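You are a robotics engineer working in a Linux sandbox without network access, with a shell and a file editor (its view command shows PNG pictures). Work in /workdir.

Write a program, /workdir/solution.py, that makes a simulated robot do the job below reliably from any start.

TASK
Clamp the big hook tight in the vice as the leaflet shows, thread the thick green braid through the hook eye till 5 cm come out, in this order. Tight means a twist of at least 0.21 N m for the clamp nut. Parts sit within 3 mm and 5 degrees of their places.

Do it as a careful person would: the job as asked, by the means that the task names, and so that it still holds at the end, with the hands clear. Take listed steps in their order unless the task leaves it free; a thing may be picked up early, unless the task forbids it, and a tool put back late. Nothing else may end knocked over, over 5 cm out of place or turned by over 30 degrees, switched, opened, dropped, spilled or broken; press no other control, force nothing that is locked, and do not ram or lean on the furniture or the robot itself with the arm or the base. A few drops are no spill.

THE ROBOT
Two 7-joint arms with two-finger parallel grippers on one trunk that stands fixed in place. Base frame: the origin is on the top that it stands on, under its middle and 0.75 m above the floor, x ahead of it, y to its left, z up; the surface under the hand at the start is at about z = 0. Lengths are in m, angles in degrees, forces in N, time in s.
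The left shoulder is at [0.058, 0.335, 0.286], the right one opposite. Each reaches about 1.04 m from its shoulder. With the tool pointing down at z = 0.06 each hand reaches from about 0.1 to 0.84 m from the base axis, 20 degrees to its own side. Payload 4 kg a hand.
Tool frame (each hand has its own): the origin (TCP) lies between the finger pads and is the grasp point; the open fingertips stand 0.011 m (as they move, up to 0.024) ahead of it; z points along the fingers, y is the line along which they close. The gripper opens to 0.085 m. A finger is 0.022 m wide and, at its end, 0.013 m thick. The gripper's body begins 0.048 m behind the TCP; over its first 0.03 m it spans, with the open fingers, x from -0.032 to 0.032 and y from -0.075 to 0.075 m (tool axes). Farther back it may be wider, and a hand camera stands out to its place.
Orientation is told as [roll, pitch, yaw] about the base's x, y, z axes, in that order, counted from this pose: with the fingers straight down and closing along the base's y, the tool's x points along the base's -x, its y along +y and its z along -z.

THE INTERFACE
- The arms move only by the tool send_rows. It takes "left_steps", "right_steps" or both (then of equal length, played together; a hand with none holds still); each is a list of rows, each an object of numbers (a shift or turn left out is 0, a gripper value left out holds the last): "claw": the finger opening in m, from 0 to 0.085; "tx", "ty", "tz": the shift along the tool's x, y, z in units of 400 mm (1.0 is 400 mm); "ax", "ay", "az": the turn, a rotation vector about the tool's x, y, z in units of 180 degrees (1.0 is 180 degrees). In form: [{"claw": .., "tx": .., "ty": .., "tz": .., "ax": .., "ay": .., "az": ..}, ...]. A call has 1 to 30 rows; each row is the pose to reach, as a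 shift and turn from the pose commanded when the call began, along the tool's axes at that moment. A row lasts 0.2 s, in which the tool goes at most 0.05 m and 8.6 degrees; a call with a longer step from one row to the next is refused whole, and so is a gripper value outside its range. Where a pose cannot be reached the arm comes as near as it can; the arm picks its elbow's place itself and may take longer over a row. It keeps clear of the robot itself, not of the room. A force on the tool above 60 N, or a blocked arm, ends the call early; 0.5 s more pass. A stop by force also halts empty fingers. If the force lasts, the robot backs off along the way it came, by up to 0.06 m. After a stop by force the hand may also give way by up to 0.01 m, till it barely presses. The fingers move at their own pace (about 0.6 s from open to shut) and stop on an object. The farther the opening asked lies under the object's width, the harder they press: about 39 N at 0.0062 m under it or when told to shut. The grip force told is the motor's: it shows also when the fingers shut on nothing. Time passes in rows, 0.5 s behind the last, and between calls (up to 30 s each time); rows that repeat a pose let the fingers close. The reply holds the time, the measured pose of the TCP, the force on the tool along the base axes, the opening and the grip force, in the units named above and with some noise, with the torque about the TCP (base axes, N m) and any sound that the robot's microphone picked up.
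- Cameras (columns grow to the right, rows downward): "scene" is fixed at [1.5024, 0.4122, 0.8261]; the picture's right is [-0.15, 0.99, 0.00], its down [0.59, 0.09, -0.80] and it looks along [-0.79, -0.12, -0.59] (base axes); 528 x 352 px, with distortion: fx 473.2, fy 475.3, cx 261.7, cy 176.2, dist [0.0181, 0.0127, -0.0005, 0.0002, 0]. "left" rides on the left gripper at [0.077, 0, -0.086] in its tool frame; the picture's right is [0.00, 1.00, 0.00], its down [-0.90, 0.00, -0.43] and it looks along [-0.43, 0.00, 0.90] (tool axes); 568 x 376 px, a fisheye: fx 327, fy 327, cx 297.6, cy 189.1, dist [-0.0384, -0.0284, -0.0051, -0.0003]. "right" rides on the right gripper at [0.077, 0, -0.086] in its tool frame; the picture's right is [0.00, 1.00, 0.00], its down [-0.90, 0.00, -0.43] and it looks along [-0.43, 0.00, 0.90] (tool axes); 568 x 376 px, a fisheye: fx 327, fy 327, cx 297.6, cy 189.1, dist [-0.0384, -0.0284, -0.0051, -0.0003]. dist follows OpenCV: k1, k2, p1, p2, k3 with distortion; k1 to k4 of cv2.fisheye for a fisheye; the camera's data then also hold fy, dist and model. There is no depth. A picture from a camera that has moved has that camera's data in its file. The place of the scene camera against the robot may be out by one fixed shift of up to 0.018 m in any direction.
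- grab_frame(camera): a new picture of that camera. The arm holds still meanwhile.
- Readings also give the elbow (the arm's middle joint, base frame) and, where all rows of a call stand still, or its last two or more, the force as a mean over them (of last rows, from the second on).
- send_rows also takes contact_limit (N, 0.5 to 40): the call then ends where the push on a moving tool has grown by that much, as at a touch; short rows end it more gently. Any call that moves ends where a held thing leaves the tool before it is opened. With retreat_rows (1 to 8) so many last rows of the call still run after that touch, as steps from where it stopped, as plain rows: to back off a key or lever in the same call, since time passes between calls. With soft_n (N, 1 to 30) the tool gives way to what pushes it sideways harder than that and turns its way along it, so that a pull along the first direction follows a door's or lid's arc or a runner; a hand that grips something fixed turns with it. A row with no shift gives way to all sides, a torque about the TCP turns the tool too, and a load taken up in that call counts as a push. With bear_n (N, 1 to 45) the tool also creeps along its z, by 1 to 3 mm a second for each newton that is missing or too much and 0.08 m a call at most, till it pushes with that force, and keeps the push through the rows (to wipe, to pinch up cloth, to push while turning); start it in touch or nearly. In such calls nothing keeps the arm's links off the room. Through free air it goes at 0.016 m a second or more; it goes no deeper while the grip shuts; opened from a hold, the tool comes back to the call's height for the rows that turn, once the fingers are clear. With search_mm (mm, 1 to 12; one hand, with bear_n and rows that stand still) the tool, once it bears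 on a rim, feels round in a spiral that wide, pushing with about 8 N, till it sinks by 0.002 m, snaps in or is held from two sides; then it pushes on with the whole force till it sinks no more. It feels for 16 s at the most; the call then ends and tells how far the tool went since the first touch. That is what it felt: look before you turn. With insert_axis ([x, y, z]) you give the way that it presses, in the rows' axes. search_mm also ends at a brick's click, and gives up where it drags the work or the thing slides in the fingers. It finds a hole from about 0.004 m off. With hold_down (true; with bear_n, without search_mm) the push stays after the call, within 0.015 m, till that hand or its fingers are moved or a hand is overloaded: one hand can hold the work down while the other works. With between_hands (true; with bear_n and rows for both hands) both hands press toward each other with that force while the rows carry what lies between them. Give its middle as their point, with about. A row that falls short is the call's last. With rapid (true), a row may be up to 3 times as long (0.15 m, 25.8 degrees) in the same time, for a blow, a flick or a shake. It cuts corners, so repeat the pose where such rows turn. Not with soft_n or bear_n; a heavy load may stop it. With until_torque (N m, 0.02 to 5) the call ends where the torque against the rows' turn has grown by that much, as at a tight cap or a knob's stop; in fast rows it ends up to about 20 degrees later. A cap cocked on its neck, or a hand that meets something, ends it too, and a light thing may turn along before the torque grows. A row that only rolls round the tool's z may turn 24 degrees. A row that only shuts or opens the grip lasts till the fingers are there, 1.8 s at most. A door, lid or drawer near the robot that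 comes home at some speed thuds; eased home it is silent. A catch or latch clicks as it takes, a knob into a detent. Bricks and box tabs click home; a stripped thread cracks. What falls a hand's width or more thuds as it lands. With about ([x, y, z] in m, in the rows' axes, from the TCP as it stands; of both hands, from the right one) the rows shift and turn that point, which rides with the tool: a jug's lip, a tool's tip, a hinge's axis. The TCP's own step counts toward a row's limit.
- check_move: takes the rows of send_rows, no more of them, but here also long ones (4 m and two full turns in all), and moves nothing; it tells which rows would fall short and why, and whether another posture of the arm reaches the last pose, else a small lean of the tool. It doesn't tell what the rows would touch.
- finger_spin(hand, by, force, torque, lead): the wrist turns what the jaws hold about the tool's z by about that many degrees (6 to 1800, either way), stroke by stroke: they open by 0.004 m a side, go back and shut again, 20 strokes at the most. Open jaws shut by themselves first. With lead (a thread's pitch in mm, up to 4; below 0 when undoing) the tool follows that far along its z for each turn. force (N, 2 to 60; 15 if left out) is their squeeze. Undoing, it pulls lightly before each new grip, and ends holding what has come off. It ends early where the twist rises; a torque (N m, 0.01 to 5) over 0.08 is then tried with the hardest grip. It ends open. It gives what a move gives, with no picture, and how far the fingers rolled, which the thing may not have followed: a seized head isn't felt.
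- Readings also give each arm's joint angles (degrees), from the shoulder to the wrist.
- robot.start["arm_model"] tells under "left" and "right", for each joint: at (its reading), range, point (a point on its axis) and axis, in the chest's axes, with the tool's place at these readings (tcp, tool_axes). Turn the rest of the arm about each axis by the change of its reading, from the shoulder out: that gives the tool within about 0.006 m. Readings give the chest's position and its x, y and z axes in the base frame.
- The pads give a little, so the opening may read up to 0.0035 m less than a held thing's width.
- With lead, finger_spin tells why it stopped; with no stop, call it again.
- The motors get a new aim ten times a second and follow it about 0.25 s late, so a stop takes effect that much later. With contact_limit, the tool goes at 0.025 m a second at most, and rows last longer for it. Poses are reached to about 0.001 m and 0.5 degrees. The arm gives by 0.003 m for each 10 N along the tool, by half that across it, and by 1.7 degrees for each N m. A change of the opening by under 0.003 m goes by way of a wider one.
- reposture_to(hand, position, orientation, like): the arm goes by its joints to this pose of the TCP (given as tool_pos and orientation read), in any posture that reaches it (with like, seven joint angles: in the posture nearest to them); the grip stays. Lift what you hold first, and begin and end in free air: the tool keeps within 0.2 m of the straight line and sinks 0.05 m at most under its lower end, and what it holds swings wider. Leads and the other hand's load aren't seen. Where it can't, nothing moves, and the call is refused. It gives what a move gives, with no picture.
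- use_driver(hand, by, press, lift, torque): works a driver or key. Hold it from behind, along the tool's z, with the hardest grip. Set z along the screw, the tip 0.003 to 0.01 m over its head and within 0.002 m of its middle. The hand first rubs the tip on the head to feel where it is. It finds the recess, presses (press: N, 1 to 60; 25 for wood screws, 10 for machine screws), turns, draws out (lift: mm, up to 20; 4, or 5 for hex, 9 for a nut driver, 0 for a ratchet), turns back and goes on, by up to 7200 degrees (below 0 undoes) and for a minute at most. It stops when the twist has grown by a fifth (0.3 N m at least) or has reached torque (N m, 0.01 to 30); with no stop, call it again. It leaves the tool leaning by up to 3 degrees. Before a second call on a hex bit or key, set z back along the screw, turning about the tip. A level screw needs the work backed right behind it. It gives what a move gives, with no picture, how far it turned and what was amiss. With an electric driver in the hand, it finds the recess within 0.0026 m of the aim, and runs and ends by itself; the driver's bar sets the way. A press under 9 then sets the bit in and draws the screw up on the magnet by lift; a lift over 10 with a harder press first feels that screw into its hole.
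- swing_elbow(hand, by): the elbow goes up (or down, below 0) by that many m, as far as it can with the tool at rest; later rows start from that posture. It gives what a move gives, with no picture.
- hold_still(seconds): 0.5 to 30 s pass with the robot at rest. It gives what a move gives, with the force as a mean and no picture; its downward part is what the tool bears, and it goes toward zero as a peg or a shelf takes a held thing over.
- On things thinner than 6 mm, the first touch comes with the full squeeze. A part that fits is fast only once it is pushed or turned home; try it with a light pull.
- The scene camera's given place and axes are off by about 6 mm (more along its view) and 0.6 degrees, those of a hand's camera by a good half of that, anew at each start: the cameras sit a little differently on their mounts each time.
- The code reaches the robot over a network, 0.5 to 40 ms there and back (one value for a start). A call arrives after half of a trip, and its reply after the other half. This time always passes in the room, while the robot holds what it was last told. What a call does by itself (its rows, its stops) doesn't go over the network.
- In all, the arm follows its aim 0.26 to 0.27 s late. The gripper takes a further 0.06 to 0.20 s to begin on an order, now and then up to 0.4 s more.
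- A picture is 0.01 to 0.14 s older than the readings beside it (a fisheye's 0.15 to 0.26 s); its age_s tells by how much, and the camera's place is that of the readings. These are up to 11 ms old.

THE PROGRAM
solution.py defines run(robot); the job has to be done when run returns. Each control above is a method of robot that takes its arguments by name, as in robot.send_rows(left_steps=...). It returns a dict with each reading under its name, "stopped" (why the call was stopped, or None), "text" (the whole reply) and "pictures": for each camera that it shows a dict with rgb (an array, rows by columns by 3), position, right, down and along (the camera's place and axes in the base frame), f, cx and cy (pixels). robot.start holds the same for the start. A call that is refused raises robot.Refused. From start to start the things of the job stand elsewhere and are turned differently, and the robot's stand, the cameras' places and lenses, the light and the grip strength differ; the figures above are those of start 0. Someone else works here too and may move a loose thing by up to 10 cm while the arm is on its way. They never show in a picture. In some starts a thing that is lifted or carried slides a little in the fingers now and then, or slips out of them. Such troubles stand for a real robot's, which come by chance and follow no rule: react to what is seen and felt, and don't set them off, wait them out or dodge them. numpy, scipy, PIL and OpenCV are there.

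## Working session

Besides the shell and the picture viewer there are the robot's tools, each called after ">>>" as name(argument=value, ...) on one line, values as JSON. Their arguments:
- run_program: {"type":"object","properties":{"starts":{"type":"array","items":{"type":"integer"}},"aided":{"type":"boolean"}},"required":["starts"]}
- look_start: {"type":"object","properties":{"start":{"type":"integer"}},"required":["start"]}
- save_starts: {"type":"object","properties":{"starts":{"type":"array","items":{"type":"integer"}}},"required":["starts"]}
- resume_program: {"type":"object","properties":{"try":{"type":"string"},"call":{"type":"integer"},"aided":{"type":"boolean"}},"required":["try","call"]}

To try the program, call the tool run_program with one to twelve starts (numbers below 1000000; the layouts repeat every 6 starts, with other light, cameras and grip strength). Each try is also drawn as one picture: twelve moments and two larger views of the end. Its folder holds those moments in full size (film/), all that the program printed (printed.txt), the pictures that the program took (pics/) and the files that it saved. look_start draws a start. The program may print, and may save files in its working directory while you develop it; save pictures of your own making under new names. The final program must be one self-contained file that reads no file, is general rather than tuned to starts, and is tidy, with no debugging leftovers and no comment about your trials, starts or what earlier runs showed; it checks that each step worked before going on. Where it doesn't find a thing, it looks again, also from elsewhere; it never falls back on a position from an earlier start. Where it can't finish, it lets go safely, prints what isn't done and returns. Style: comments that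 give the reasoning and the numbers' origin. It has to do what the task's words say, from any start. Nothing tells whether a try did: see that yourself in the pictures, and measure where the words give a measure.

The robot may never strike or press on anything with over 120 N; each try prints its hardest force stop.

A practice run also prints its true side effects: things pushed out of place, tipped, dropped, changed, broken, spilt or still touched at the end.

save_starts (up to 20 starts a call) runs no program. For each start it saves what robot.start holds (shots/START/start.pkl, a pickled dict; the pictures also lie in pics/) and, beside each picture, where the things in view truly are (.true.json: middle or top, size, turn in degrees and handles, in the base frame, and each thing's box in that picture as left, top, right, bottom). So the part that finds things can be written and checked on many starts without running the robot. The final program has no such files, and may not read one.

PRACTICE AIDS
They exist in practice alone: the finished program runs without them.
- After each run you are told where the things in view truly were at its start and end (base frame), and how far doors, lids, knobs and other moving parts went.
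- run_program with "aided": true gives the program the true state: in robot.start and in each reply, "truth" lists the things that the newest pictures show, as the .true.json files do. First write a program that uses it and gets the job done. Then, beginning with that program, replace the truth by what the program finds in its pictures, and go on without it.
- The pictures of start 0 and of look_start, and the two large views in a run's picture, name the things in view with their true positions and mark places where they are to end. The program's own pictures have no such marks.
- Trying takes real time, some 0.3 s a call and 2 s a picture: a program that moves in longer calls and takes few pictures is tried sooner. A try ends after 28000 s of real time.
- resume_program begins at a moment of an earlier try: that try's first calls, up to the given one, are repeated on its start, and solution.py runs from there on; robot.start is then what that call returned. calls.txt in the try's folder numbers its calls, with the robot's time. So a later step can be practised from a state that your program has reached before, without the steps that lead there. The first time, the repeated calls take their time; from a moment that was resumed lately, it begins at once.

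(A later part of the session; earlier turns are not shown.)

```bash
cd /workdir; sed -n 1,420p parts/f_job.py
```

```text
# ---------------------------------------------------------------- the work place

TRIES = 5
RIGHT_REST = Pose([0.40, -0.25, 0.33], facing(120))
LEFT_REST = Pose([0.60, 0.40, 0.30], facing(-95))
# Places to look for the vice from, as x, y and heading, high over all that stands on the table.
HIGH_LOOKS = ((0.55, 0.42, 160), (0.60, 0.25, 70), (0.55, 0.10, 0), (0.55, 0.58, -90))
# Places to look for loose things from, in the vice's frame: over the board, then round the vice.
LOW_LOOKS = ((0.26, 0.02, 180), (0.24, -0.01, 0), (0.12, -0.03, -45), (0.17, 0.06, 45),
             (0.02, -0.07, -90), (0.36, 0.08, -90))
# Heading, lean and distance of the pictures that calibrate a camera: all round the vice, as far
# as a wrist turns, and from two distances, without which a shift along the view would not show.
ROUND_THE_VICE = ((85, 20, 0.26), (40, 0, 0.21), (0, 25, 0.21), (-45, -10, 0.21),
                  (-90, -25, 0.21), (-90, 10, 0.21), (-140, -25, 0.26))
HOVER = 0.045       # from this far above its grasp a thing is in full view
PINCH = 0.016       # the fingers' opening round the braid


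def grid(low, high, step=5 * MM):
    """Points that fill a box."""
    lines = [np.linspace(a, b, int((b - a) / step) + 2) for a, b in zip(low, high)]
    return np.stack(np.meshgrid(*lines), axis=-1).reshape(-1, 3)


class Bench:
    """The two hands, the vice that they work at, and the ways of looking and taking there."""

    def __init__(self, robot):
        readings = dict(robot.start)
        self.left, self.right = Hand(robot, "left", readings), Hand(robot, "right", readings)
        self.vice = None
        self.obstacles = None       # points of what stands high enough to be in a hand's way
        self.taken_from = None      # the left hand's pose when it took what it now holds

    def get_bearings(self):
        """Find the vice, and on it how each camera sits."""
        for hand in (self.right, self.left):
            hand.rise(max(0.32 - hand.pose.pos[2], 0))
        self.right.move(RIGHT_REST)
        for x, y, heading in HIGH_LOOKS:
            self.left.move(Pose([x, y, 0.33], facing(heading)))
            self.vice = find_vice(self.left.look())
            if self.vice:
                break
        else:
            raise Trouble("the vice is not to be seen")
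        # Both hands come and go on the vice's open side, away from the leaflet behind it.
        self.left.move(self.vice @ Pose([0.16, -0.02, 0.32], facing(65)))
        self.vice = self.calibrate(self.left)
        self.left.move(LEFT_REST)
        self.right.move(self.vice @ Pose([-0.08, -0.13, 0.28], facing(75)))
        self.calibrate(self.right)
        self.right.move(self.vice @ Pose([-0.12, -0.24, 0.28], facing(-90)), RIGHT_REST)
        head = grid([-0.035, -0.03, BASE_TOP], [0.044, 0.03, PLATE_TOP])
        # The leaflet's foot is 7 cm behind the stud, and it leans away by 35 degrees.
        leaflet = grid([-0.3, 0, 0], [0.07, 0, 0.3], 0.01) @ turn(X, -35).T + 0.07 * Y
        self.obstacles = self.vice(np.vstack([head, leaflet]))

    def calibrate(self, hand):
        """Correct the hand's camera mount; returns the vice's frame as that camera sees it."""
        views = []
        for shift, round_trip in ((0, ROUND_THE_VICE), (15, ROUND_THE_VICE[::-1])):
            for heading, lean, distance in round_trip:
                rot = self.vice.rot @ facing(heading + shift, lean)
                hand.move(hand.looking_at(self.vice(0.08 * Z), rot, distance))
                views.append(hand.look())
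            mount, agreeing = find_mount(views, hand.mount)
            for view in views:
                view.camera = view.tool @ mount
            vice, _, _ = fit_shape(views, base_shape, self.vice, (14, 14, 0), (0, 0, 5))
            vice, share, depth = fit_shape(views, base_shape, vice, (3, 3, 0), (0, 0, 2), depth=4)
            if agreeing > 200 and share > 0.5:
                hand.mount = mount.shifted(depth * mount.rot[:, 2])
                return vice
        raise Trouble(f"the {hand.side} camera's pictures of the vice do not agree")

    def survey(self):
        """Pairs of pictures of the table, 6 cm apart, from one place after the other."""
        for x, y, heading in LOW_LOOKS:
            yield self.left.look_twice(self.vice @ Pose([x, y, 0.21], facing(heading)), -0.06, WIDE)

    def look_round(self, point, distance):
        """Pictures of a place at the vice from three sides; asked again, from three others."""
        for shift in (0, 20):
            views = []
            for heading, lean in ((0, 0), (-45, -20), (-90, -25)):
                rot = self.vice.rot @ facing(heading + shift, lean)
                self.left.travel(self.left.looking_at(point, rot, distance), opening=WIDE)
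                views.append(self.left.look())
            yield views

    def way_in(self, tips, headings, opening, reach):
        """The left hand's pose with the fingers' lowest edge at `tips`, or None if there is none.

        The hand leans only as far as the arm's length or the vice demand, on the whole way down.
        """
        for lean in sorted(range(33, -34, -3), key=abs):
            for heading in headings:
                rot = facing(heading, lean)
                tool = holding(reach * Z, tips + 11 * MM * abs(rot[2, 0]) * Z, rot)
                way = [tool.shifted(up * Z) for up in np.linspace(0, CLEAR - tool.pos[2], 6)]
                if self.left.reaches(way[-1]) and all(hand_gap(p, opening, self.obstacles) > 3 * MM for p in way):
                    return tool
        return None

    def hover(self, grasp, opening):
        """Two pictures from over a grasp, the first from the side away from the vice."""
        side = np.copysign(0.03, grasp.rot[:, 1] @ (grasp.pos - self.vice.pos))
        return self.left.look_twice(grasp.shifted(HOVER * Z), side, opening)

    def lower_onto(self, grasp, opening, spare):
        """Feel down to a grasp; tells whether the left hand came within `spare` of it."""
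        hand, ready = self.left, grasp.shifted(0.025 * Z)
        hand.move(ready, opening=opening)
        hand.settle(ready)
        hand.move(grasp, step=0.005, touch=5)
        return hand.pose.pos[2] < grasp.pos[2] + spare

    def carry(self, goal):
        """Bring a load up to the vice at a slant, so that it has little way to fall if it slips."""
        here = self.left.pose
        back = (here.pos - goal.pos) * [1, 1, 0]
        distance = np.linalg.norm(back)
        # 4 cm clear the pegs, rests and parts on the board; the vice and the hook in it need 14 cm.
        lift = 0.04 if distance > 0.18 else max(goal.pos[2] - here.pos[2], 0.04)
        self.left.move(here.shifted(lift * Z), goal.shifted(min(distance, 0.14) * unit(back)), goal, step=0.025)

    def let_go(self):
        self.left.grip(min(self.left.reading("width") + 0.016, WIDE))
        self.taken_from = None
        self.left.rise(0.05)

    def put_back(self):
        """Lay what the left hand holds where it was taken from."""
        try:
            self.left.travel(self.taken_from.shifted(0.025 * Z), step=0.025)
            self.left.move(self.taken_from, step=0.005, touch=4)
        except Slipped:
            pass
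        self.let_go()

    def rest_right(self):
        """Let the right hand go, and take it out by the vice's open side."""
        if self.right.reading("width") < PINCH / 2:
            self.right.grip(PINCH)
            self.right.move(self.right.pose.shifted(self.vice.rot @ [0, -0.03, 0.005]), step=0.02)
        if np.linalg.norm(self.right.pose.pos - RIGHT_REST.pos) > 0.02:
            self.right.move(self.right.pose.shifted(self.vice.rot @ [0, -0.1, 0.08]), RIGHT_REST)

    def clear_hands(self):
        """Leave both hands open, empty and away from the work."""
        if self.vice:
            self.rest_right()
        if self.taken_from:
            self.put_back()
        self.left.travel(LEFT_REST, opening=WIDE)


# ---------------------------------------------------------------- clamping the hook

TORQUE = 0.3        # N m; 0.21 are asked, and the reading's noise is 0.02
PITCH = 1.25        # mm, of the M8 stud


class Clamping:
    """Hook, disc and nut onto the vice, in the leaflet's order."""

    def __init__(self, bench):
        self.bench, self.hand = bench, bench.left

    def search(self, part):
        """Where a part lies.  Its print on the leaflet does not fit both pictures at one place."""
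        for views in self.bench.survey():
            for guess in part.guesses(views[1]):
                pose, share = part.fit_lying(views, guess)
                if share > 0.5 and -0.006 < pose.pos[2] < 0.035:
                    return pose
        raise Trouble(f"the {part.name} is not to be found")

    def grasp(self, part, pose):
        tool = self.bench.way_in(*part.grasp(pose, self.hand.shoulder), part.opening, part.reach)
        if not tool:
            raise Trouble(f"the hand cannot get at the {part.name}")
        return tool

    def pick(self, part, pose):
        """Take a part; returns its pose in the tool's frame, or None if it was not got."""
        hand = self.hand
        # It may have been moved meanwhile, so only the close pictures count.
        pose, share = part.fit_lying(self.bench.hover(self.grasp(part, pose), part.opening), pose)
        if share < 0.5:
            return None
        # The ground may stop the fingers up to 6 mm early; the part's top would stop them at 10 mm.
        if self.bench.lower_onto(self.grasp(part, pose), part.opening, spare=7 * MM):
            hand.grip(0)
            if hand.holds(part):
                self.bench.taken_from = hand.pose
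                return part.in_fingers(hand.pose.inverse() @ pose)
            hand.grip(part.opening)
        hand.rise(HOVER)
        return None

    def put(self, part, held):
        """Lower the held part onto its seat; tells whether it got there."""
        hand, seat = self.hand, self.bench.vice @ part.seat
        above = seat.shifted((STUD_TOP + 0.014 - seat.pos[2]) * Z)
        over = seat.shifted((part.entry + 6 * MM) * Z)
        self.bench.carry(above @ held.inverse())
        for _ in range(3):
            # The part may have slid in the fingers on the way, or on the try before.
            view = hand.look()
            if not hand.holds(part):
                raise Slipped()
            pose, share = part.fit_held(view, view.tool @ held)
            if share > 0.35:
                held = view.tool.inverse() @ pose
            hand.move(above @ held.inverse(), over @ held.inverse(), step=0.01)
            hand.settle(over @ held.inverse())
            goal = seat.shifted(-5 * MM * Z) @ held.inverse()
            for _ in range(3):
                free = hand.reading("contact_force")
                hand.move(goal, step=0.003, touch=4)
                if hand.pose.pos[2] < goal.pos[2] + 8 * MM:
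                    return True
                # A chamfer pushes the part the way it has to go: follow, by the arm's give and more.
                aside = 0.6 * MM * unit((hand.reading("contact_force") - free) * [1, 1, 0])
                goal = goal.shifted(aside)
                hand.move(hand.pose.shifted(aside + 2 * MM * Z))
            hand.move(above @ held.inverse(), step=0.01)
        return False

    def inspect(self, part):
        """The part's pose on the vice, or None if it is not there."""
        for views in self.bench.look_round(self.bench.vice([0.02, -0.01, 0.085]), 0.2):
            pose, share = part.fit_seated(views, self.bench.vice @ part.seat)
            if share > 0.4:
                return pose
        return None

    def mount(self, part):
        """Bring a part to its seat, however often it has to be taken up; returns its pose there."""
        pose = None
        for _ in range(TRIES):
            held, pose = self.pick(part, pose or self.search(part)), None
            if not held:
                continue
            try:
                if not self.put(part, held):
                    self.bench.put_back()
                    continue
            except Slipped:
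                print(f"The {part.name} slipped out of the fingers.")
            self.bench.let_go()
            pose = self.inspect(part)
            if pose:
                off = (self.bench.vice @ part.seat).inverse() @ pose
                # The task allows 3 mm and 5 degrees.
                if np.linalg.norm(off.pos) < 2.7 * MM and max(abs(off.yaw), angle_between(off.rot[:, 2], Z)) < 4:
                    self.bench.obstacles = np.vstack([self.bench.obstacles, pose(part.body)])
                    return pose
        raise Trouble(f"the {part.name} is not in its place")

    def tighten(self):
        """Put the nut on and spin it down; it is tight when it lies on the disc and resists."""
        hand, vice = self.hand, self.bench.vice
        nut = self.mount(NUT)
        for _ in range(3):
            # The fingertips stay 5 mm above the nut's foot, and so above the disc.
            grasp = holding(NUT.reach * Z, vice((nut.pos[2] + 5 * MM) * Z), vice.rot @ facing(-45))
            hand.travel(grasp.shifted(0.025 * Z), opening=NUT.opening)
            if not self.bench.lower_onto(grasp, NUT.opening, spare=3 * MM):
                raise Trouble("the fingers do not get round the nut")
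            hand.settle(grasp)
            # The nut has 8 mm, or 6.4 turns, to go, and each stroke loses a little.
            for _ in range(4):
                if hand.call("finger_spin", hand=hand.side, by=1080, force=15, torque=TORQUE, lead=PITCH):
                    break
            # Try the twist once more, slowly, with the hardest grip and room in the wrist.
            hand.move(Pose(hand.pose.pos, grasp.rot))
            hand.grip(0)
            rows = [{"az": degrees / 180} for degrees in np.arange(0.5, 15.1, 0.5).tolist()]
            firm = hand.holds(NUT) and "torque" in (hand.rows(rows, until_torque=TORQUE) or "")
            self.bench.let_go()
            nut = self.inspect(NUT)
            if not nut:
                raise Trouble("the nut is no longer on the stud")
            if firm and nut.pos[2] < DISC.seat.pos[2] + DISC.height + 2 * MM:
                return
        raise Trouble("the nut does not come tight")


# ---------------------------------------------------------------- threading the braid

# The hands' axes at the eye, in the vice's frame; the braid goes through toward -y.  The left
# hand leans so that the stub, which droops, stands level; the right one comes from the side with
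# its camera below.  Both are tipped a little toward the hook's eye end, to keep off the nut.
FEEDING = turn(Y, 10) @ facing(-90, 20)
DRAWING = turn(Z, -10) @ turn(Y, -20) @ facing(-90, -60)
OUTLET = np.array([11 * MM, 0, 14.5 * MM])      # where the braid leaves the left fingers
INLET = np.array([-6 * MM, 0, TIP])             # where it enters the right ones
GRIP_AT = 34 * MM       # this far from the tip, the fingers fit between the braid's two rests
DRAWN = 0.08            # with so much out, the tip reaches the vice's base and cannot run back
ENOUGH = 0.055          # 5 cm are asked; the pictures may err by 3 mm


class Threading:
    """The left hand pushes a short stub of braid through the eye, the right one pulls it on."""

    def __init__(self, bench):
        self.bench, self.left, self.right = bench, bench.left, bench.right
        self.eye = self.out = self.steel = None

    def find_eye(self):
        guess = self.bench.vice @ HOOK.seat @ Pose(EYE)
        for views in self.bench.look_round(guess.pos, 0.175):
            pose, share, _ = fit_shape(views, about(EYE, eye_shape), guess, (4, 4, 3), (0, 3, 3))
            if share > 0.4:
                self.eye, self.out = Pose(pose.pos, guess.rot), -guess.rot[:, 1]
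                self.steel = self.eye(HOOK.body - EYE)
                return
        raise Trouble("the hook's eye is not in its place")

    def grasp(self, end):
        """The left hand's pose for taking an end, the camera over the tip, or None."""
        if length(end) < GRIP_AT:
            return None
        before, place, behind = along(end, GRIP_AT + np.array([-0.01, 0, 0.01]))
        # A deep grip, of 9.5 mm where the ground allows it, keeps the stub from kinking.
        return self.bench.way_in(place - 9.5 * MM * Z, [bearing(before - behind)], 0.012, TIP)

    def search(self):
        """An end of the braid that can be taken: a raised one first, else the one nearer the eye."""
        for views in self.bench.survey():
            ends = [end for end in ends_in_space(*views) if -0.01 < end[0, 2] < 0.035 and self.grasp(end)]
            if ends:
                return min(ends, key=lambda e: (e[0, 2] < REST_TOP - 5 * MM, np.linalg.norm(e[0] - self.eye.pos)))
        raise Trouble("no end of the braid can be got at")

    def pick(self, seen):
        """Shut the left fingers on an end; tells whether it still lay there."""
        # Half open, the fingers do not hide the braid.
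        first, second = self.bench.hover(self.grasp(seen), 0.05)
        ends = [end for end in ends_in_space(second, first) if np.linalg.norm(end[0] - seen[0]) < 0.015]
        grasp = self.grasp(max(ends, key=length)) if ends else None
        if grasp and self.bench.lower_onto(grasp, 0.012, spare=0.013) and self.left.nip():
            self.bench.taken_from = self.left.pose
            return True
        self.bench.let_go()
        return False

    def measure_stub(self):
        """The braid that stands out of the left fingers, tip first, in the tool's frame, or None.

        The left camera sees it from above and the right one from the side.
        """
        vice = self.bench.vice
        show = holding(OUTLET, vice([0.19, 0.02, 0.15]), vice.rot @ turn(Z, 45) @ FEEDING)
        self.left.travel(show, step=0.025)
        for heading in (55, 70):
            watch = self.right.looking_at(show(OUTLET + 0.012 * X), vice.rot @ facing(heading, 65), 0.14, upward=20)
            away = (watch @ Pose(-0.1 * Z)).shifted(0.05 * Z)
            self.right.move(away, watch, opening=PINCH)
            top, side = self.left.look(), self.right.look()
            self.right.move(away)
            for end in ends_in_space(top, side):
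                stub = top.tool.inverse()(end)
                # It begins between the pads, at whatever depth they hold it.
                if stub[0, 0] > OUTLET[0] + 6 * MM and np.all(np.abs(stub[-1] - OUTLET) < [0.007, 0.004, 0.014]):
                    return stub
        return None

    def way_through(self, stub):
        """The left hand's poses that bring one point of the stub after the other to the eye's middle.

        There are none for a stub that is too short, too long or too crooked.
        """
        ahead = unit(stub[0] - along(stub, 14 * MM))
        rot = self.eye.rot @ FEEDING
        # The eye takes a stub that is 20 degrees askew; the hand turns for what is more.
        askew = bearing(self.eye.rot.T @ rot @ ahead) + 90
        rot = turn(Z, np.clip(askew, -20, 20) - askew) @ rot
        poses = [holding(point, self.eye.pos, rot) for point in along(stub, np.arange(0, length(stub), MM))]
        poses = [pose for pose in poses if hand_gap(pose, 0, self.steel) > 3.5 * MM]
        # The right fingers need 12 mm of it; a 10 mm eye of 3 mm wire is shut to it beyond 50 degrees.
        if not 12 < len(poses) < 40 or angle_between(rot @ ahead, self.out) > 50:
            return []
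        return [holding(stub[0] + 8 * MM * ahead, self.eye.pos, rot)] + poses[::-3][::-1]

    def feed(self, stub, way):
        """Push the stub through the eye; tells whether it passed."""
        hand = self.left
        hand.move(way[0].shifted(0.04 * Z - 0.015 * self.out), step=0.025)
        hand.move(way[0], step=0.015)
        hand.settle(way[0])
        hand.move(*way[1:], touch=3)
        # A stub that has met the ring, or slid in the fingers, misses its place by 3 mm, or 9 pixels.
        view = hand.look()
        tip = view.project(way[-1](stub[0]))
        return any(np.linalg.norm(line[0] - tip) < 9 for line in braid_ends(view))

    def pinch(self, end):
        """Shut the right fingers on as much of the end as they can get.

        Returns how far from the tip they hold it.
        """
        hand, rot, options = self.right, self.eye.rot @ DRAWING, []
        depths = np.arange(0, min(length(end), 0.045), MM)
        points = along(end, depths)
        for depth, point in zip(depths, points):
            for inset in (0, 4 * MM, 8 * MM):
                tool = holding(INLET - inset * Z, point, rot)
                local = tool.inverse()(points)
                between = (np.abs(local[:, 0]) < 10 * MM) & (local[:, 2] < TIP - MM)
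                # Lower than 3 cm under the eye, the camera would meet the table.
                if between.any() and (point - self.eye.pos) @ self.out > 0 and point[2] > self.eye.pos[2] - 0.03:
                    tool = tool @ Pose(local[between, 1].mean() * Y)
                    if hand_gap(tool, PINCH, self.steel) > 3.5 * MM:
                        options.append((between.sum(), depth, inset, tool))
        if not options:
            return None
```

```bash
cd /workdir; sed -n 420,520p parts/f_job.py; cat parts/d_braid.py
```

```text
            return None
        _, depth, _, tool = max(options)
        ready = tool.shifted(0.03 * self.out)
        hand.move(ready.shifted(0.08 * self.out + 0.1 * Z), ready.shifted(0.04 * self.out + 0.02 * Z), ready,
                  opening=PINCH)
        hand.settle(ready)
        hand.move(tool, step=0.005, touch=3)
        hand.grip(0)
        return depth

    def hand_over(self):
        """Get the braid from the left hand through the eye into the right one.

        Returns how far from the tip that holds it, or None if the left hand still has it.
        """
        for _ in range(3):
            stub = self.measure_stub()
            way = [] if stub is None else self.way_through(stub)
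            if not way:
                return None
            depth = self.pinch(self.left.pose(stub)) if self.feed(stub, way) else None
            if depth is not None:
                # Shut fingers read the same with and without braid, but a braid in both hands resists.
                if self.right.move(self.right.pose.shifted(5 * MM * self.out), step=0.5 * MM, touch=2):
                    self.left.grip(PINCH)
                    self.bench.taken_from = None
                    self.left.move(self.left.pose @ Pose(-0.04 * Z), step=0.02)
                    return depth
                self.bench.rest_right()
            self.left.move(self.left.pose.shifted(-0.03 * self.out), step=0.01)
        return None

    def draw(self, depth):
        """Pull the braid out, and bring the end down before letting go, so that it does not swing back."""
        span = DRAWN - depth
        level, down = (span * turn(X, degrees) @ -Y for degrees in (20, 59))
        if not self.right.move(holding(INLET, self.eye(level), self.eye.rot @ DRAWING), step=0.005, touch=8):
            self.right.move(holding(INLET, self.eye(0.96 * down), self.eye.rot @ facing(-90, -32)), step=0.01)

    def end_through_eye(self):
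        """The end that hangs out of the eye, tip first, or None."""
        opening = self.eye(grid([-3 * MM, -MM, -5 * MM], [3 * MM, MM, 0], 0.5 * MM))
        for views in self.bench.look_round(self.eye(-0.025 * Z), 0.2):
            # The first picture shows the eye edge-on.
            green = np.min([view.sample(braid_strength(view), view.project(opening)) for view in views[1:]], axis=0)
            ends = [end for i, j in ((2, 1), (2, 0), (1, 0)) for end in ends_in_space(views[i], views[j])
                    if (end[0] - self.eye.pos) @ self.out > 3 * MM
                    and np.linalg.norm(end - self.eye.pos, axis=1).min() < 0.02]
            if green.max() > 0 and ends:
                return max(ends, key=lambda end: np.linalg.norm(end[0] - self.eye.pos))
        return None

    def thread(self):
        self.find_eye()
        end = None
        for _ in range(2 * TRIES):
            if end is None and not self.pick(self.search()):
                continue
            try:
                depth = self.hand_over() if end is None else self.pinch(end)
                if depth is not None:
                    self.draw(depth)
            except Slipped:
                print("The braid slipped out of the fingers.")
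                self.bench.let_go()
            self.bench.rest_right()
            if self.bench.taken_from:
                self.bench.put_back()
                continue
            end = self.end_through_eye()
            if end is not None and np.linalg.norm(end[0] - self.eye.pos) > ENOUGH:
                return
        raise Trouble("the braid does not stay in the eye")


def run(robot):
    bench = Bench(robot)
    clamping = Clamping(bench)
    steps = [("finding the vice", bench.get_bearings),
             ("laying the hook in the vice", lambda: clamping.mount(HOOK)),
             ("putting the disc on", lambda: clamping.mount(DISC)),
             ("tightening the nut", clamping.tighten),
             ("threading the braid", Threading(bench).thread)]
    try:
        while steps:
            steps[0][1]()
            del steps[0]
        print("The hook is clamped tight and the braid hangs through its eye.")
    except Trouble as trouble:
        print(f"Not done: {', '.join(name for name, _ in steps)} ({trouble}).")
    try:
        bench.clear_hands()
    except Trouble as trouble:
        print(f"The hands are not clear ({trouble}).")
# ---------------------------------------------------------------- the braid

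def braid_strength(view):
    """How much greener each pixel is than its surroundings; 0 where it is not braid.

    Close up the braid stands out by about 0.3 on wood, table and vice alike, and from 0.3 m
    by 0.1.  The median over 21 pixels removes green things that are wider than it ever looks.
    """
    r, g, b = np.moveaxis(np.log(view.smooth + 8), -1, 0)
    green = np.clip((g - (r + b) / 2) * 160 + 100, 92, 255)      # red counts as no less green than grey
    strength = (green - cv2.medianBlur(np.rint(green).astype(np.uint8), 21)) / 160
    strength[g - r < -0.12] = 0                                  # brass is as green by this measure
    count, labels = cv2.connectedComponents((strength > 0.045).astype(np.uint8))
    sure = np.bincount(labels[strength > 0.08], minlength=count) >= 20
    nearby = cv2.dilate(strength, np.ones((7, 7), np.uint8))
    return strength * sure[labels] * (strength > 0.3 * nearby)


def braid_ends(view):
    """Each end of green line in a picture, as pixels along its middle from the tip inward.

    At an end, the green pixels nearby all lie to one side.  Where the braid only passes out
    of sight it seems to end as well; a second picture tells the two apart.
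    """
    strength = braid_strength(view)
    cells = np.argwhere(strength > 0)[:, ::-1].astype(float)
    if len(cells) < 12:
        return []
    weights, tree = strength[strength > 0], KDTree(cells)
    neighbours = tree.sparse_distance_matrix(tree, 3.0, output_type="coo_matrix").tocsr()
    lopsided = np.array([np.linalg.norm(cells[near].mean(axis=0) - cell)
                         for cell, near in zip(cells, tree.query_ball_point(cells, 14))])
    lines = []
    while lopsided.max() > 5:
        start = np.argmax(lopsided)
        way = dijkstra(neighbours, indices=start, limit=204)
        lopsided[way < 14] = 0
        bands = [(way >= low) & (way < low + 4) for low in range(4, 200, 2)]
        line = [np.average(cells[band], axis=0, weights=weights[band]) for band in bands if band.any()]
        if len(line) < 6:
            continue
        # The tip is where the green has faded to half, along the line's last stretch.
        onward = line[0] + np.arange(0, 12, 0.25)[:, None] * unit(line[0] - line[4])
        fade = view.sample(strength, onward)
        lines.append(np.vstack([onward[np.nonzero(fade >= 0.5 * fade[0])[0][-1]], line]))
    return lines


def meeting(view_a, pixels_a, view_b, pixels_b):
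    """Where the rays of two pictures pass nearest to each other, and the gap between them."""
    a, b = view_a.rays(pixels_a), view_b.rays(pixels_b)
    base, across = view_b.camera.pos - view_a.camera.pos, np.cross(a, b)
    reach_a, reach_b = (np.sum(np.cross(base, ray) * across, -1, keepdims=True)
                        / np.maximum(np.sum(across ** 2, -1, keepdims=True), 1e-9) for ray in (b, a))
    on_a, on_b = view_a.camera.pos + reach_a * a, view_b.camera.pos + reach_b * b
    return (on_a + on_b) / 2, np.linalg.norm(on_a - on_b, axis=-1)


def along(line, distances):
    """The points of a line at these distances from its beginning."""
    travelled = np.r_[0, np.cumsum(np.linalg.norm(np.diff(line, axis=0), axis=1))]
    return np.stack([np.interp(distances, travelled, column) for column in line.T], axis=-1)


def length(line):
    return float(np.linalg.norm(np.diff(line, axis=0), axis=1).sum())


def ends_in_space(first, second):
    """The ends of the braid that both pictures show, as lines in the base frame, tip first.

    From the tip on, each pixel of the first line is paired with the pixel of the second whose
    ray meets its own nearest to the point before.  Lines that are not the same soon part.
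    """
    ends, others = [], [along(line, np.arange(0, length(line), 0.5)) for line in braid_ends(second)]
    for line in braid_ends(first):
        for other in others:
            tip, gap = meeting(first, line[0], second, other[0])
            if gap > 2.5 * MM or np.linalg.norm(first.project(tip) - line[0]) > 5:
                continue
            end = [tip]
            for pixel in along(line, np.arange(2, length(line), 2)):
                points, gaps = meeting(first, pixel, second, other)
                steps = np.linalg.norm(points - end[-1], axis=1)
                best = np.argmin(gaps + 0.15 * steps)
                if gaps[best] > 1.5 * MM or steps[best] > 8 * MM:
                    break
                end.append(points[best])
            if len(end) >= 7:
                ends.append(savgol_filter(end, 7, 1, axis=0))
    return ends
```

```bash
cd /workdir; cat parts/b_vision.py; cat parts/c_find.py
```

```text
# ---------------------------------------------------------------- pictures

# Colours are differences of logarithms, which a change of brightness leaves alone.
# Typical values: nut red 0.9 (wood 0.2), brass yellow 0.9 (wood 0.35), vice blue 0.6
# (table 0.1).  DARK and LIGHT go by red alone, in which the vice's blue is dark too.
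# ANY stands for any change of colour.
RED, YELLOW, BLUE, DARK, LIGHT, ANY = range(6)


class View:
    """A fisheye picture and the way between its pixels and the base frame."""

    def __init__(self, picture, tool, mount):
        """mount is the camera's pose in the tool's frame."""
        self.rgb = np.asarray(picture["rgb"], np.uint8)
        self.tool, self.camera = tool, tool @ mount
        self.focal = np.array([picture["f"], picture["fy"]])
        self.centre = np.array([picture["cx"], picture["cy"]])
        self.lens = np.r_[np.asarray(picture["dist"])[3::-1], 1.0]
        self.smooth = cv2.GaussianBlur(self.rgb.astype(np.float32), (0, 0), 0.6)
        self.light = 2 * cv2.GaussianBlur(self.smooth.mean(axis=2), (0, 0), 8) + 30
        # 8 grey levels are added so that the grain of dark pixels does not pass for colour.
        r, g, b = np.moveaxis(np.log(self.smooth + 8), -1, 0)
        self.colours = np.dstack([r - g, g - b, b - r, -r, r])

    def project(self, points):
        """Pixels of base-frame points; far outside the picture for those beyond the lens."""
        local = (np.asarray(points) - self.camera.pos) @ self.camera.rot
        off_axis = np.arctan2(np.linalg.norm(local[..., :2], axis=-1), local[..., 2])
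        radius = np.where(off_axis < 1.2, off_axis * np.polyval(self.lens, off_axis ** 2), 9.0)
        return unit(local[..., :2]) * radius[..., None] * self.focal + self.centre

    def own_rays(self, pixels):
        flat = (np.asarray(pixels, float) - self.centre) / self.focal
        radius = np.linalg.norm(flat, axis=-1, keepdims=True)
        off_axis = radius
        for _ in range(12):
            off_axis = radius / np.polyval(self.lens, np.minimum(off_axis, 1.2) ** 2)
        return np.concatenate([unit(flat) * np.sin(off_axis), np.cos(off_axis)], axis=-1)

    def rays(self, pixels):
        return self.own_rays(pixels) @ self.camera.rot.T

    def at_height(self, pixels, z):
        rays = self.rays(pixels)
        return self.camera.pos + rays * (z - self.camera.pos[2]) / rays[..., 2:]

    def sees(self, pixels):
        return np.all((pixels > 2) & (pixels < np.array(self.rgb.shape[1::-1]) - 3), axis=-1)

    @staticmethod
    def sample(image, pixels):
        """Values of an image (of up to four layers) at a grid of pixels."""
        grid = np.atleast_3d(pixels).astype(np.float32) if pixels.ndim == 3 else pixels[None].astype(np.float32)
        values = cv2.remap(image, grid, None, cv2.INTER_LINEAR, borderMode=cv2.BORDER_REPLICATE)
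        return values if pixels.ndim == 3 else values[0]

    def colour_at(self, colour, points):
        return self.sample(self.colours[..., colour], self.project(points))


class Plan:
    """A picture redrawn as a map of the plane at height z, one pixel to the mm."""

    def __init__(self, view, z, half=0.25):
        middle = view.at_height(view.centre, z)
        self.corner = middle - half * (X + Y)
        steps = np.arange(int(2 * half / MM))
        self.view = view
        self.pixels = view.project(self.place(np.dstack(np.meshgrid(steps, steps))))
        self.seen = view.sees(self.pixels)

    def place(self, cells):
        cells = np.asarray(cells, float)
        return self.corner + MM * (cells[..., :1] * X + cells[..., 1:] * Y)

    def layer(self, image):
        return self.view.sample(image, self.pixels)

    def blobs(self, colour, level, least, most):
        """Bounding rectangles (middle, sides, angle) of the patches of a colour, by area in mm^2."""
        mask = (self.layer(self.view.colours[..., colour]) > level) & self.seen
        mask = cv2.morphologyEx(mask.astype(np.uint8), cv2.MORPH_OPEN, np.ones((3, 3), np.uint8))
        outlines, _ = cv2.findContours(mask, cv2.RETR_EXTERNAL, cv2.CHAIN_APPROX_SIMPLE)
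        boxes = [cv2.minAreaRect(o) for o in outlines if least < cv2.contourArea(o) < most]
        return [(self.place(middle), np.array(sides) * MM, angle) for middle, sides, angle in boxes]


# ---------------------------------------------------------------- camera mounts

def told_camera(picture):
    axes = np.array([picture["right"], picture["down"], picture["along"]]).T
    return Pose(picture["position"], Rotation.from_matrix(axes).as_matrix())


def find_mount(views, told):
    """How a camera really sits on its hand, starting from the told mount.

    The two rays to a feature seen in two pictures must meet.  Returns the mount under which
    they meet best, and how many features then agree within a pixel.
    """
    sift = cv2.SIFT_create(contrastThreshold=0.02, enable_precise_upscale=True)
    found = [sift.detectAndCompute(cv2.cvtColor(v.rgb, cv2.COLOR_RGB2GRAY), None) for v in views]
    rays = [v.own_rays([k.pt for k in keys]) if keys else None for v, (keys, _) in zip(views, found)]
    pairs = []
    for i, (keys, looks) in enumerate(found):
        for j in range(i):
            if len(keys) < 2 or len(found[j][0]) < 2:
                continue
            for best, second in cv2.BFMatcher().knnMatch(looks, found[j][1], k=2):
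                # Large features shift with the point of view, so only small ones count.
                if best.distance < 0.75 * second.distance and keys[best.queryIdx].size < 8:
                    pairs.append((i, j, rays[i][best.queryIdx], rays[j][best.trainIdx]))
    if len(pairs) < 50:
        return told, 0
    first, second, own_a, own_b = (np.array(column) for column in zip(*pairs))

    def misses(error):
        """For each pair the gap between the rays in pixels, and whether it is worth using."""
        cameras = [v.tool @ told.nudged(error) for v in views]
        places, axes = np.array([c.pos for c in cameras]), np.array([c.rot for c in cameras])
        a, b = np.einsum("nij,nj->ni", axes[first], own_a), np.einsum("nij,nj->ni", axes[second], own_b)
        base, across = places[second] - places[first], np.cross(a, b)
        sine = np.maximum(np.linalg.norm(across, axis=1), 1e-6)
        ranges = np.array([np.sum(np.cross(base, ray) * across, 1) for ray in (b, a)]) / sine ** 2
        gap = np.sum(base * across, 1) / sine / np.maximum(np.hypot(*ranges), 1e-6) * views[0].focal[0]
        # Nearer than 0.14 m are only the robot's own fingers; beyond 0.8 m is the room.
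        return gap, (ranges.min(0) > 0.14) & (ranges.max(0) < 0.8) & (sine > 0.1)

    usual = np.r_[[4 * MM] * 3, [np.radians(0.35)] * 3]      # the mounts' stated error
    error = np.zeros(6)
    for gate, grain in ((14, 2.0), (3, 0.5), (1, 0.3)):
        gap, usable = misses(error)
        use = usable & (np.abs(gap) < gate)
        error = least_squares(lambda e: np.r_[misses(e)[0][use], 0.3 * e / usual], error,
                              loss="cauchy", f_scale=grain, x_scale=usual).x
    return told.nudged(error), int(use.sum())


# ---------------------------------------------------------------- shapes

# Each shape is a function of the camera's place in the part's own frame.  It returns points
# of the part's outline, the outward direction there, and the colour that falls off outward.
# All sizes were measured on the parts.

def circle(radius, z, count=48):
    angles = np.linspace(0, 2 * np.pi, count, endpoint=False)
    outward = np.c_[np.cos(angles), np.sin(angles), np.zeros(count)]
    return outward * radius + z * Z, outward


def joined(*pieces):
    return (np.vstack([p[0] for p in pieces]), np.vstack([p[1] for p in pieces]),
            np.concatenate([np.full(len(p[0]), p[2]) for p in pieces]))


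def wire_outline(line, radius, eye, colour=ANY):
    tangent = unit(np.gradient(line, axis=0))
    side = unit(np.cross(tangent, line - eye))
    return np.vstack([line + radius * side, line - radius * side]), np.vstack([side, -side]), colour


# The vice's frame: origin on the table under the stud, x along the hook's shank toward its eye.
BASE_MIDDLE, BASE_HALF, BASE_TOP = 35.3 * MM, np.array([75 * MM, 47.5 * MM]), 12 * MM
PLATE_TOP, BOSS_TOP, STUD_TOP, BOSS_RADIUS = 76 * MM, 79 * MM, 106 * MM, 16 * MM


def base_shape(eye):
    pieces = []
    for outward, along in ((X, Y), (-X, Y), (Y, X), (-Y, X)):
        reach, length = BASE_HALF @ np.abs(outward[:2]), BASE_HALF @ along[:2] - 5 * MM
        edge = BASE_MIDDLE * X + reach * outward + np.linspace(-length, length, int(length / 0.002))[:, None] * along
        wall_seen = (eye - edge[0]) @ outward > 0
        pieces.append((edge + (0 if wall_seen else BASE_TOP) * Z, np.tile(outward, (len(edge), 1)), BLUE))
    return joined(*pieces)


# The hook's frame: origin in the middle of the bend, x along the shank, z up when it lies as
# the leaflet shows.  The eye stands upright, so its axis is y.
BEND, WIRE = 19.2 * MM, 1.8 * MM
EYE = np.array([77.5 * MM, -BEND, 0])
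EYE_RING, EYE_WIRE = 6.65 * MM, 1.65 * MM


def hook_line(shank_end):
    """The wire's middle line from the barb round the bend to a place on the shank."""
    arc = np.radians(np.arange(90, 270, 6))
    point, shank = np.arange(0.016, 0.001, -0.002), np.arange(0, shank_end, 0.002)
    return np.vstack([point[:, None] * X + BEND * Y, BEND * np.c_[np.cos(arc), np.sin(arc), 0 * arc],
                      shank[:, None] * X - BEND * Y])


def ring_line():
    arc = np.radians(np.arange(-150, 151, 12))
    return EYE + EYE_RING * np.c_[np.cos(arc), 0 * arc, np.sin(arc)]


def hook_shape(colour, shank_end=0.068):
    """The hook against a ground from which it differs by this colour.

    A shorter shank leaves out the eye as well, for a hook of which the fingers hide that end.
    """
    lines = [(hook_line(shank_end), WIRE)] + [(ring_line(), EYE_WIRE)] * (shank_end >= 0.068)
    return lambda eye: joined(*(wire_outline(line, radius, eye, colour) for line, radius in lines))


def eye_shape(eye):
    """The part of the hook that stands out of the vice."""
    shank = np.arange(0.044, 0.068, 0.002)[:, None] * X - BEND * Y
    return joined(wire_outline(shank, WIRE, eye, LIGHT), wire_outline(ring_line(), EYE_WIRE, eye, LIGHT))


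def about(point, shape):
    """The same shape with its origin moved to this point, so that a fit turns it there."""
    def moved(eye):
        points, outward, colours = shape(eye + point)
        return points - point, outward, colours
    return moved


# ---------------------------------------------------------------- fitting a shape

def edge_profiles(view, shape, pose, offsets):
    """How strong an edge is at each offset (pixels) across each point of the outline.

    Also returns how far each point moves outward, in pixels, for each of the pose's six
    freedoms and for a shift of the camera along its view.
    """
    points, outward, colours = shape(pose.inverse()(view.camera.pos))
    pixels = view.project(pose(points))
    normal = unit(view.project(pose(points + 0.1 * MM * outward)) - pixels)
    small = 1e-5
    moved = [pose.nudged(small * step)(points) for step in np.eye(6)]
    moved.append(pose(points) - small * view.camera.rot[:, 2])
    slopes = np.array([np.sum((view.project(m) - pixels) * normal, axis=1) / small for m in moved]).T

    def drop(image, span):
        inner, outer = (pixels[:, None] + (offsets[None, :, None] + d) * normal[:, None] for d in (-span, span))
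        return view.sample(image, inner) - view.sample(image, outer)

    # The plain values tell where an edge is; the colours, which smear it, only whose it is.
    strength = np.linalg.norm(drop(view.smooth, 1), axis=-1) / view.sample(view.light, pixels)[:, None]
    for colour in set(colours) - {ANY}:
        rows = colours == colour
        strength[rows] *= np.clip(drop(view.colours[..., colour], 2.5)[rows] / 0.2, 0, 1)
    seen = view.sees(pixels)
    return strength[seen], slopes[seen], len(points)


def fit_shape(views, shape, guess, shift, tilt=(0, 0, 0), depth=0.0):
    """Move a shape onto the edges in the pictures.

    shift (mm), tilt (degrees) and depth (mm, of the cameras along their view) tell how far
    the guess may be off.  Returns the pose, the share of its outline that lies on edges, and
    the depth correction.  Many trial poses are scored first, so that clutter cannot capture
    the fit; least squares on the nearest edges then finishes it.
    """
    spread = np.r_[np.broadcast_to(shift, 3) * MM, np.radians(tilt), depth * MM]
    offsets = np.arange(-40, 40.01, 0.5)
    random = np.random.default_rng(0)
    told = [v.camera for v in views]
    total, share = np.zeros(7), 0.0
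    for width in (1.0, 0.4, 0.15, 0, 0, 0):
        pose = guess.nudged(spread * total)
        for view, camera in zip(views, told):
            view.camera = camera.shifted(camera.rot[:, 2] * spread[6] * total[6])
        parts = [edge_profiles(v, shape, pose, offsets) for v in views]
        strength, slopes = np.vstack([p[0] for p in parts]), np.vstack([p[1] for p in parts]) * spread
        if len(strength) < 10:
            break
        rows = np.arange(len(strength))
        if width:
            # An edge counts fully from a step of 0.25; wide searches see it blurred.
            votes = cv2.GaussianBlur(np.tanh(strength / 0.25), (0, 0), sigmaX=0.1 + 3 * width, sigmaY=0.01)
            steps = np.vstack([np.zeros(7), random.uniform(-width, width, (4000, 7)) * (spread > 0)])
            cells = np.clip(np.rint((steps @ slopes.T - offsets[0]) / 0.5), 0, len(offsets) - 1).astype(int)
            score = votes[rows, cells].mean(axis=1) - 0.01 * np.sum((total + steps) ** 2, axis=1)
            total = total + steps[np.argmax(score)]
        else:
            near = np.abs(offsets) <= 2
            local = strength[:, near]
            peak = local.argmax(axis=1)
            on_edge = (peak > 0) & (peak < local.shape[1] - 1) & (local.max(axis=1) > 0.07)
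            left, top, right = (local[rows, np.clip(peak + d, 0, local.shape[1] - 1)] for d in (-1, 0, 1))
            miss = offsets[near][peak] + 0.25 * (right - left) / np.maximum(2 * top - left - right, 1e-6)
            weight = on_edge * np.tanh(top / 0.25) / (1 + (miss / 0.8) ** 2)
            total = total + np.linalg.solve((slopes.T * weight) @ slopes + np.eye(7),
                                            (slopes.T * weight) @ miss - total)
            share = float(np.sum(on_edge & (np.abs(miss) < 1.2))) / sum(p[2] for p in parts)
    for view, camera in zip(views, told):
        view.camera = camera
    return guess.nudged(spread * total), share, spread[6] * total[6]


# ---------------------------------------------------------------- vice and parts

BOARD_TOP, REST_TOP = 9 * MM, 21 * MM       # the parts board, and the rests that stand on it
TIP = 24 * MM                               # how far the shut fingertips stand ahead of the TCP


def find_vice(view):
    """The vice's frame from a picture taken high above it, or None."""
    best, best_share = None, 0.4
    for middle, _, angle in Plan(view, BASE_TOP, 0.3).blobs(BLUE, 0.4, 4000, 22000):
        for yaw in angle + np.arange(0, 360, 90):
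            guess = holding(BASE_MIDDLE * X + BASE_TOP * Z, middle, turn(Z, yaw))
            pose, share, _ = fit_shape([view], base_shape, guess, (20, 20, 0), (0, 0, 10))
            # The base looks alike both ways round; the grey head stands on one end only.
            head = pose(circle(22 * MM, PLATE_TOP)[0])
            free = pose(circle(10 * MM, BASE_TOP)[0] + 0.09 * X)
            blue = [np.median(view.colour_at(BLUE, spot)) for spot in (head, free)]
            if share > best_share and blue[0] < 0.3 < blue[1]:
                best, best_share = pose, share
    return best


class Round:
    """Disc or nut.  Its frame has the origin in the middle of its foot and z up its bore."""

    def __init__(self, name, radius, height, waist, bore, colour, reach, seat):
        """waist: where the wall's full radius begins.  reach: how far the fingertips stand
        ahead of the TCP at this width.  seat: the foot's height when it is set on the stud."""
        self.name, self.radius, self.height, self.waist = name, radius, height, waist
        self.bore, self.colour, self.reach = bore, colour, reach
        self.width, self.opening = 2 * radius, 2 * radius + 0.022
        # Turned so, the fingers come down between the vice's fork and its heel stop.
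        self.seat = Pose(seat * Z, turn(Z, -45))
        self.entry = STUD_TOP - seat
        self.body = np.vstack([circle(radius, z)[0] for z in (0, height)])

    def shape(self, eye):
        rim, outward = circle(self.radius, self.height - 0.3 * MM)
        wall_seen = np.sum((eye - rim) * outward, axis=1) > 0
        rim[wall_seen, 2] = self.waist
        return joined((rim, outward, self.colour), (*circle(self.bore, self.height, 16), DARK))

    def guesses(self, view):
        face = np.pi * (self.radius / MM) ** 2
        for middle, sides, _ in Plan(view, BOARD_TOP + self.height).blobs(self.colour, 0.62, 0.6 * face, 2.2 * face):
            if 0.8 < sides.min() / self.width < 1.25:
                yield fit_shape([view], self.shape, Pose(middle - self.height * Z), (10, 10, 0))[0]

    def fit_lying(self, views, guess):
        return fit_shape(views, self.shape, guess, (6, 6, 10))[:2]

    def fit_held(self, view, guess):
        # The pads centre it; it can slide along them and tip about the line between them.
        return fit_shape([view], self.shape, guess, (8, 1.5, 8), (0, 12, 0))[:2]

    def fit_seated(self, views, guess):
        return fit_shape(views, self.shape, guess, (2, 2, 14))[:2]

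    def grasp(self, pose, shoulder):
        """Where the fingertips go, and the headings that serve, best first.

        They stop just short of the ground.  With the camera outward, the hand can lean for reach.
        """
        turns = np.array(sorted(range(-150, 181, 30), key=abs))
        return pose.pos + max(self.waist / 2, 1.5 * MM) * Z, bearing(pose.pos - shoulder) + turns

    def in_fingers(self, pose):
        """Its pose in the tool's frame once the pads have centred it and set it square to them."""
        up = unit(pose.rot[:, 2] * [1, 0, 1])
        return Pose(pose.pos * [1, 0, 1], np.c_[np.cross(-Y, up), -Y, up])


def steel_map(plan):
    """Where a thin thing is greyer than the wood or paint round it, or lighter than the table."""
    flat = plan.layer(plan.view.rgb)
    here, around = np.log(flat + 8.0), np.log(cv2.medianBlur(flat, 15) + 8.0)
    tint_here, tint_around = np.abs(here[..., 0] - here[..., 2]), np.abs(around[..., 0] - around[..., 2])
    greyer = (tint_around - tint_here) / 0.25
    lighter = (here - around).min(axis=2) / 0.6 * (tint_around < 0.25) * (tint_here < 0.25)
    braid = cv2.dilate(plan.layer(braid_strength(plan.view)), np.ones((5, 5), np.uint8))
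    return (np.clip(np.maximum(greyer, lighter), 0, 1) * plan.seen * (braid == 0)).astype(np.float32)


class Hook:
    """The hook, lying the same way up as in the vice."""

    name, width, opening, reach = "big hook", 4 * MM, 0.025, TIP
    seat = Pose((PLATE_TOP + 2 * MM) * Z)
    entry = 12 * MM                         # the fork's prongs are the first thing it can meet
    grip = 62 * MM * X - BEND * Y           # the stretch of shank that stands free of rests and vice
    body = np.vstack([hook_line(0.07), ring_line()])

    def guesses(self, view):
        """Turn and slide a drawing of the hook over the steel map."""
        line = np.vstack([hook_line(EYE[0] + EYE_RING), np.arange(0.018, 0.028, 0.002)[:, None] * X + BEND * Y])
        middle = (line.max(axis=0) + line.min(axis=0)) / 2
        for z in (REST_TOP + 2 * MM, BOARD_TOP + 3 * MM, 3 * MM):
            plan = Plan(view, z, 0.22)
            steel = steel_map(plan)
            matches = []
            for yaw in range(0, 360, 4):
                drawing = np.zeros((135, 135), np.float32)
                for cell in np.rint((line - middle) @ turn(Z, yaw).T / MM + 67).astype(int):
                    drawing[cell[1], cell[0]] += 1 / len(line)
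                drawing = cv2.GaussianBlur(drawing, (0, 0), 1.2) - cv2.GaussianBlur(drawing, (0, 0), 5)
                _, score, _, cell = cv2.minMaxLoc(cv2.filter2D(steel, -1, drawing))
                matches.append((score, yaw, cell))
            score, yaw, cell = max(matches)
            if score > 0.28:                # the hook scores about 0.45, clutter up to 0.23
                yield holding(middle, plan.place(cell), turn(Z, yaw))

    def fit_lying(self, views, guess):
        # Steel is bluer than wood, which tells its edges from those of rests and shadows.
        on_wood = np.median(views[0].colour_at(BLUE, guess(circle(0.03, 0)[0]))) < -0.2
        shape = hook_shape(BLUE if on_wood else LIGHT)
        pose, share, _ = fit_shape(views, shape, guess, (6, 6, 8), (0, 5, 5))
        if abs(pose.pos[2] - REST_TOP - 2 * MM) < 4 * MM and angle_between(pose.rot[:, 2], Z) < 4:
            level = Pose([*pose.pos[:2], REST_TOP + 2 * MM], turn(Z, pose.yaw))
            pose, share, _ = fit_shape(views, shape, level, (3, 3, 0), (0, 0, 2))
        return pose, share

    def fit_held(self, view, guess):
        shape = about(self.grip, hook_shape(LIGHT, shank_end=0.046))
        pose, share, _ = fit_shape([view], shape, guess @ Pose(self.grip), (8, 0.5, 4), (1, 12, 1))
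        return pose @ Pose(-self.grip), share

    def fit_seated(self, views, guess):
        return fit_shape(views, hook_shape(LIGHT), guess, (5, 5, 6), (3, 5, 5))[:2]

    def grasp(self, pose, shoulder):
        """The fingertips go 8 mm under the shank, and the camera over the bend."""
        return pose(self.grip) - 8 * MM * Z, [pose.yaw + 180]

    def in_fingers(self, pose):
        """Its pose in the tool's frame once the pads have centred the shank and turned it along them."""
        return holding(self.grip, pose(self.grip) * [1, 0, 1], turn(Z, 180 - pose.yaw) @ pose.rot)


HOOK = Hook()
DISC = Round("clamp disc", 23.6 * MM, 12 * MM, 0.0, 5.2 * MM, YELLOW, reach=21.5 * MM, seat=PLATE_TOP + 4 * MM)
# The nut slides 6 mm onto the stud's plain tip before the thread begins.
NUT = Round("clamp nut", 15.9 * MM, 19 * MM, 6.4 * MM, 4.3 * MM, RED, reach=23.5 * MM, seat=STUD_TOP - 6 * MM)
```

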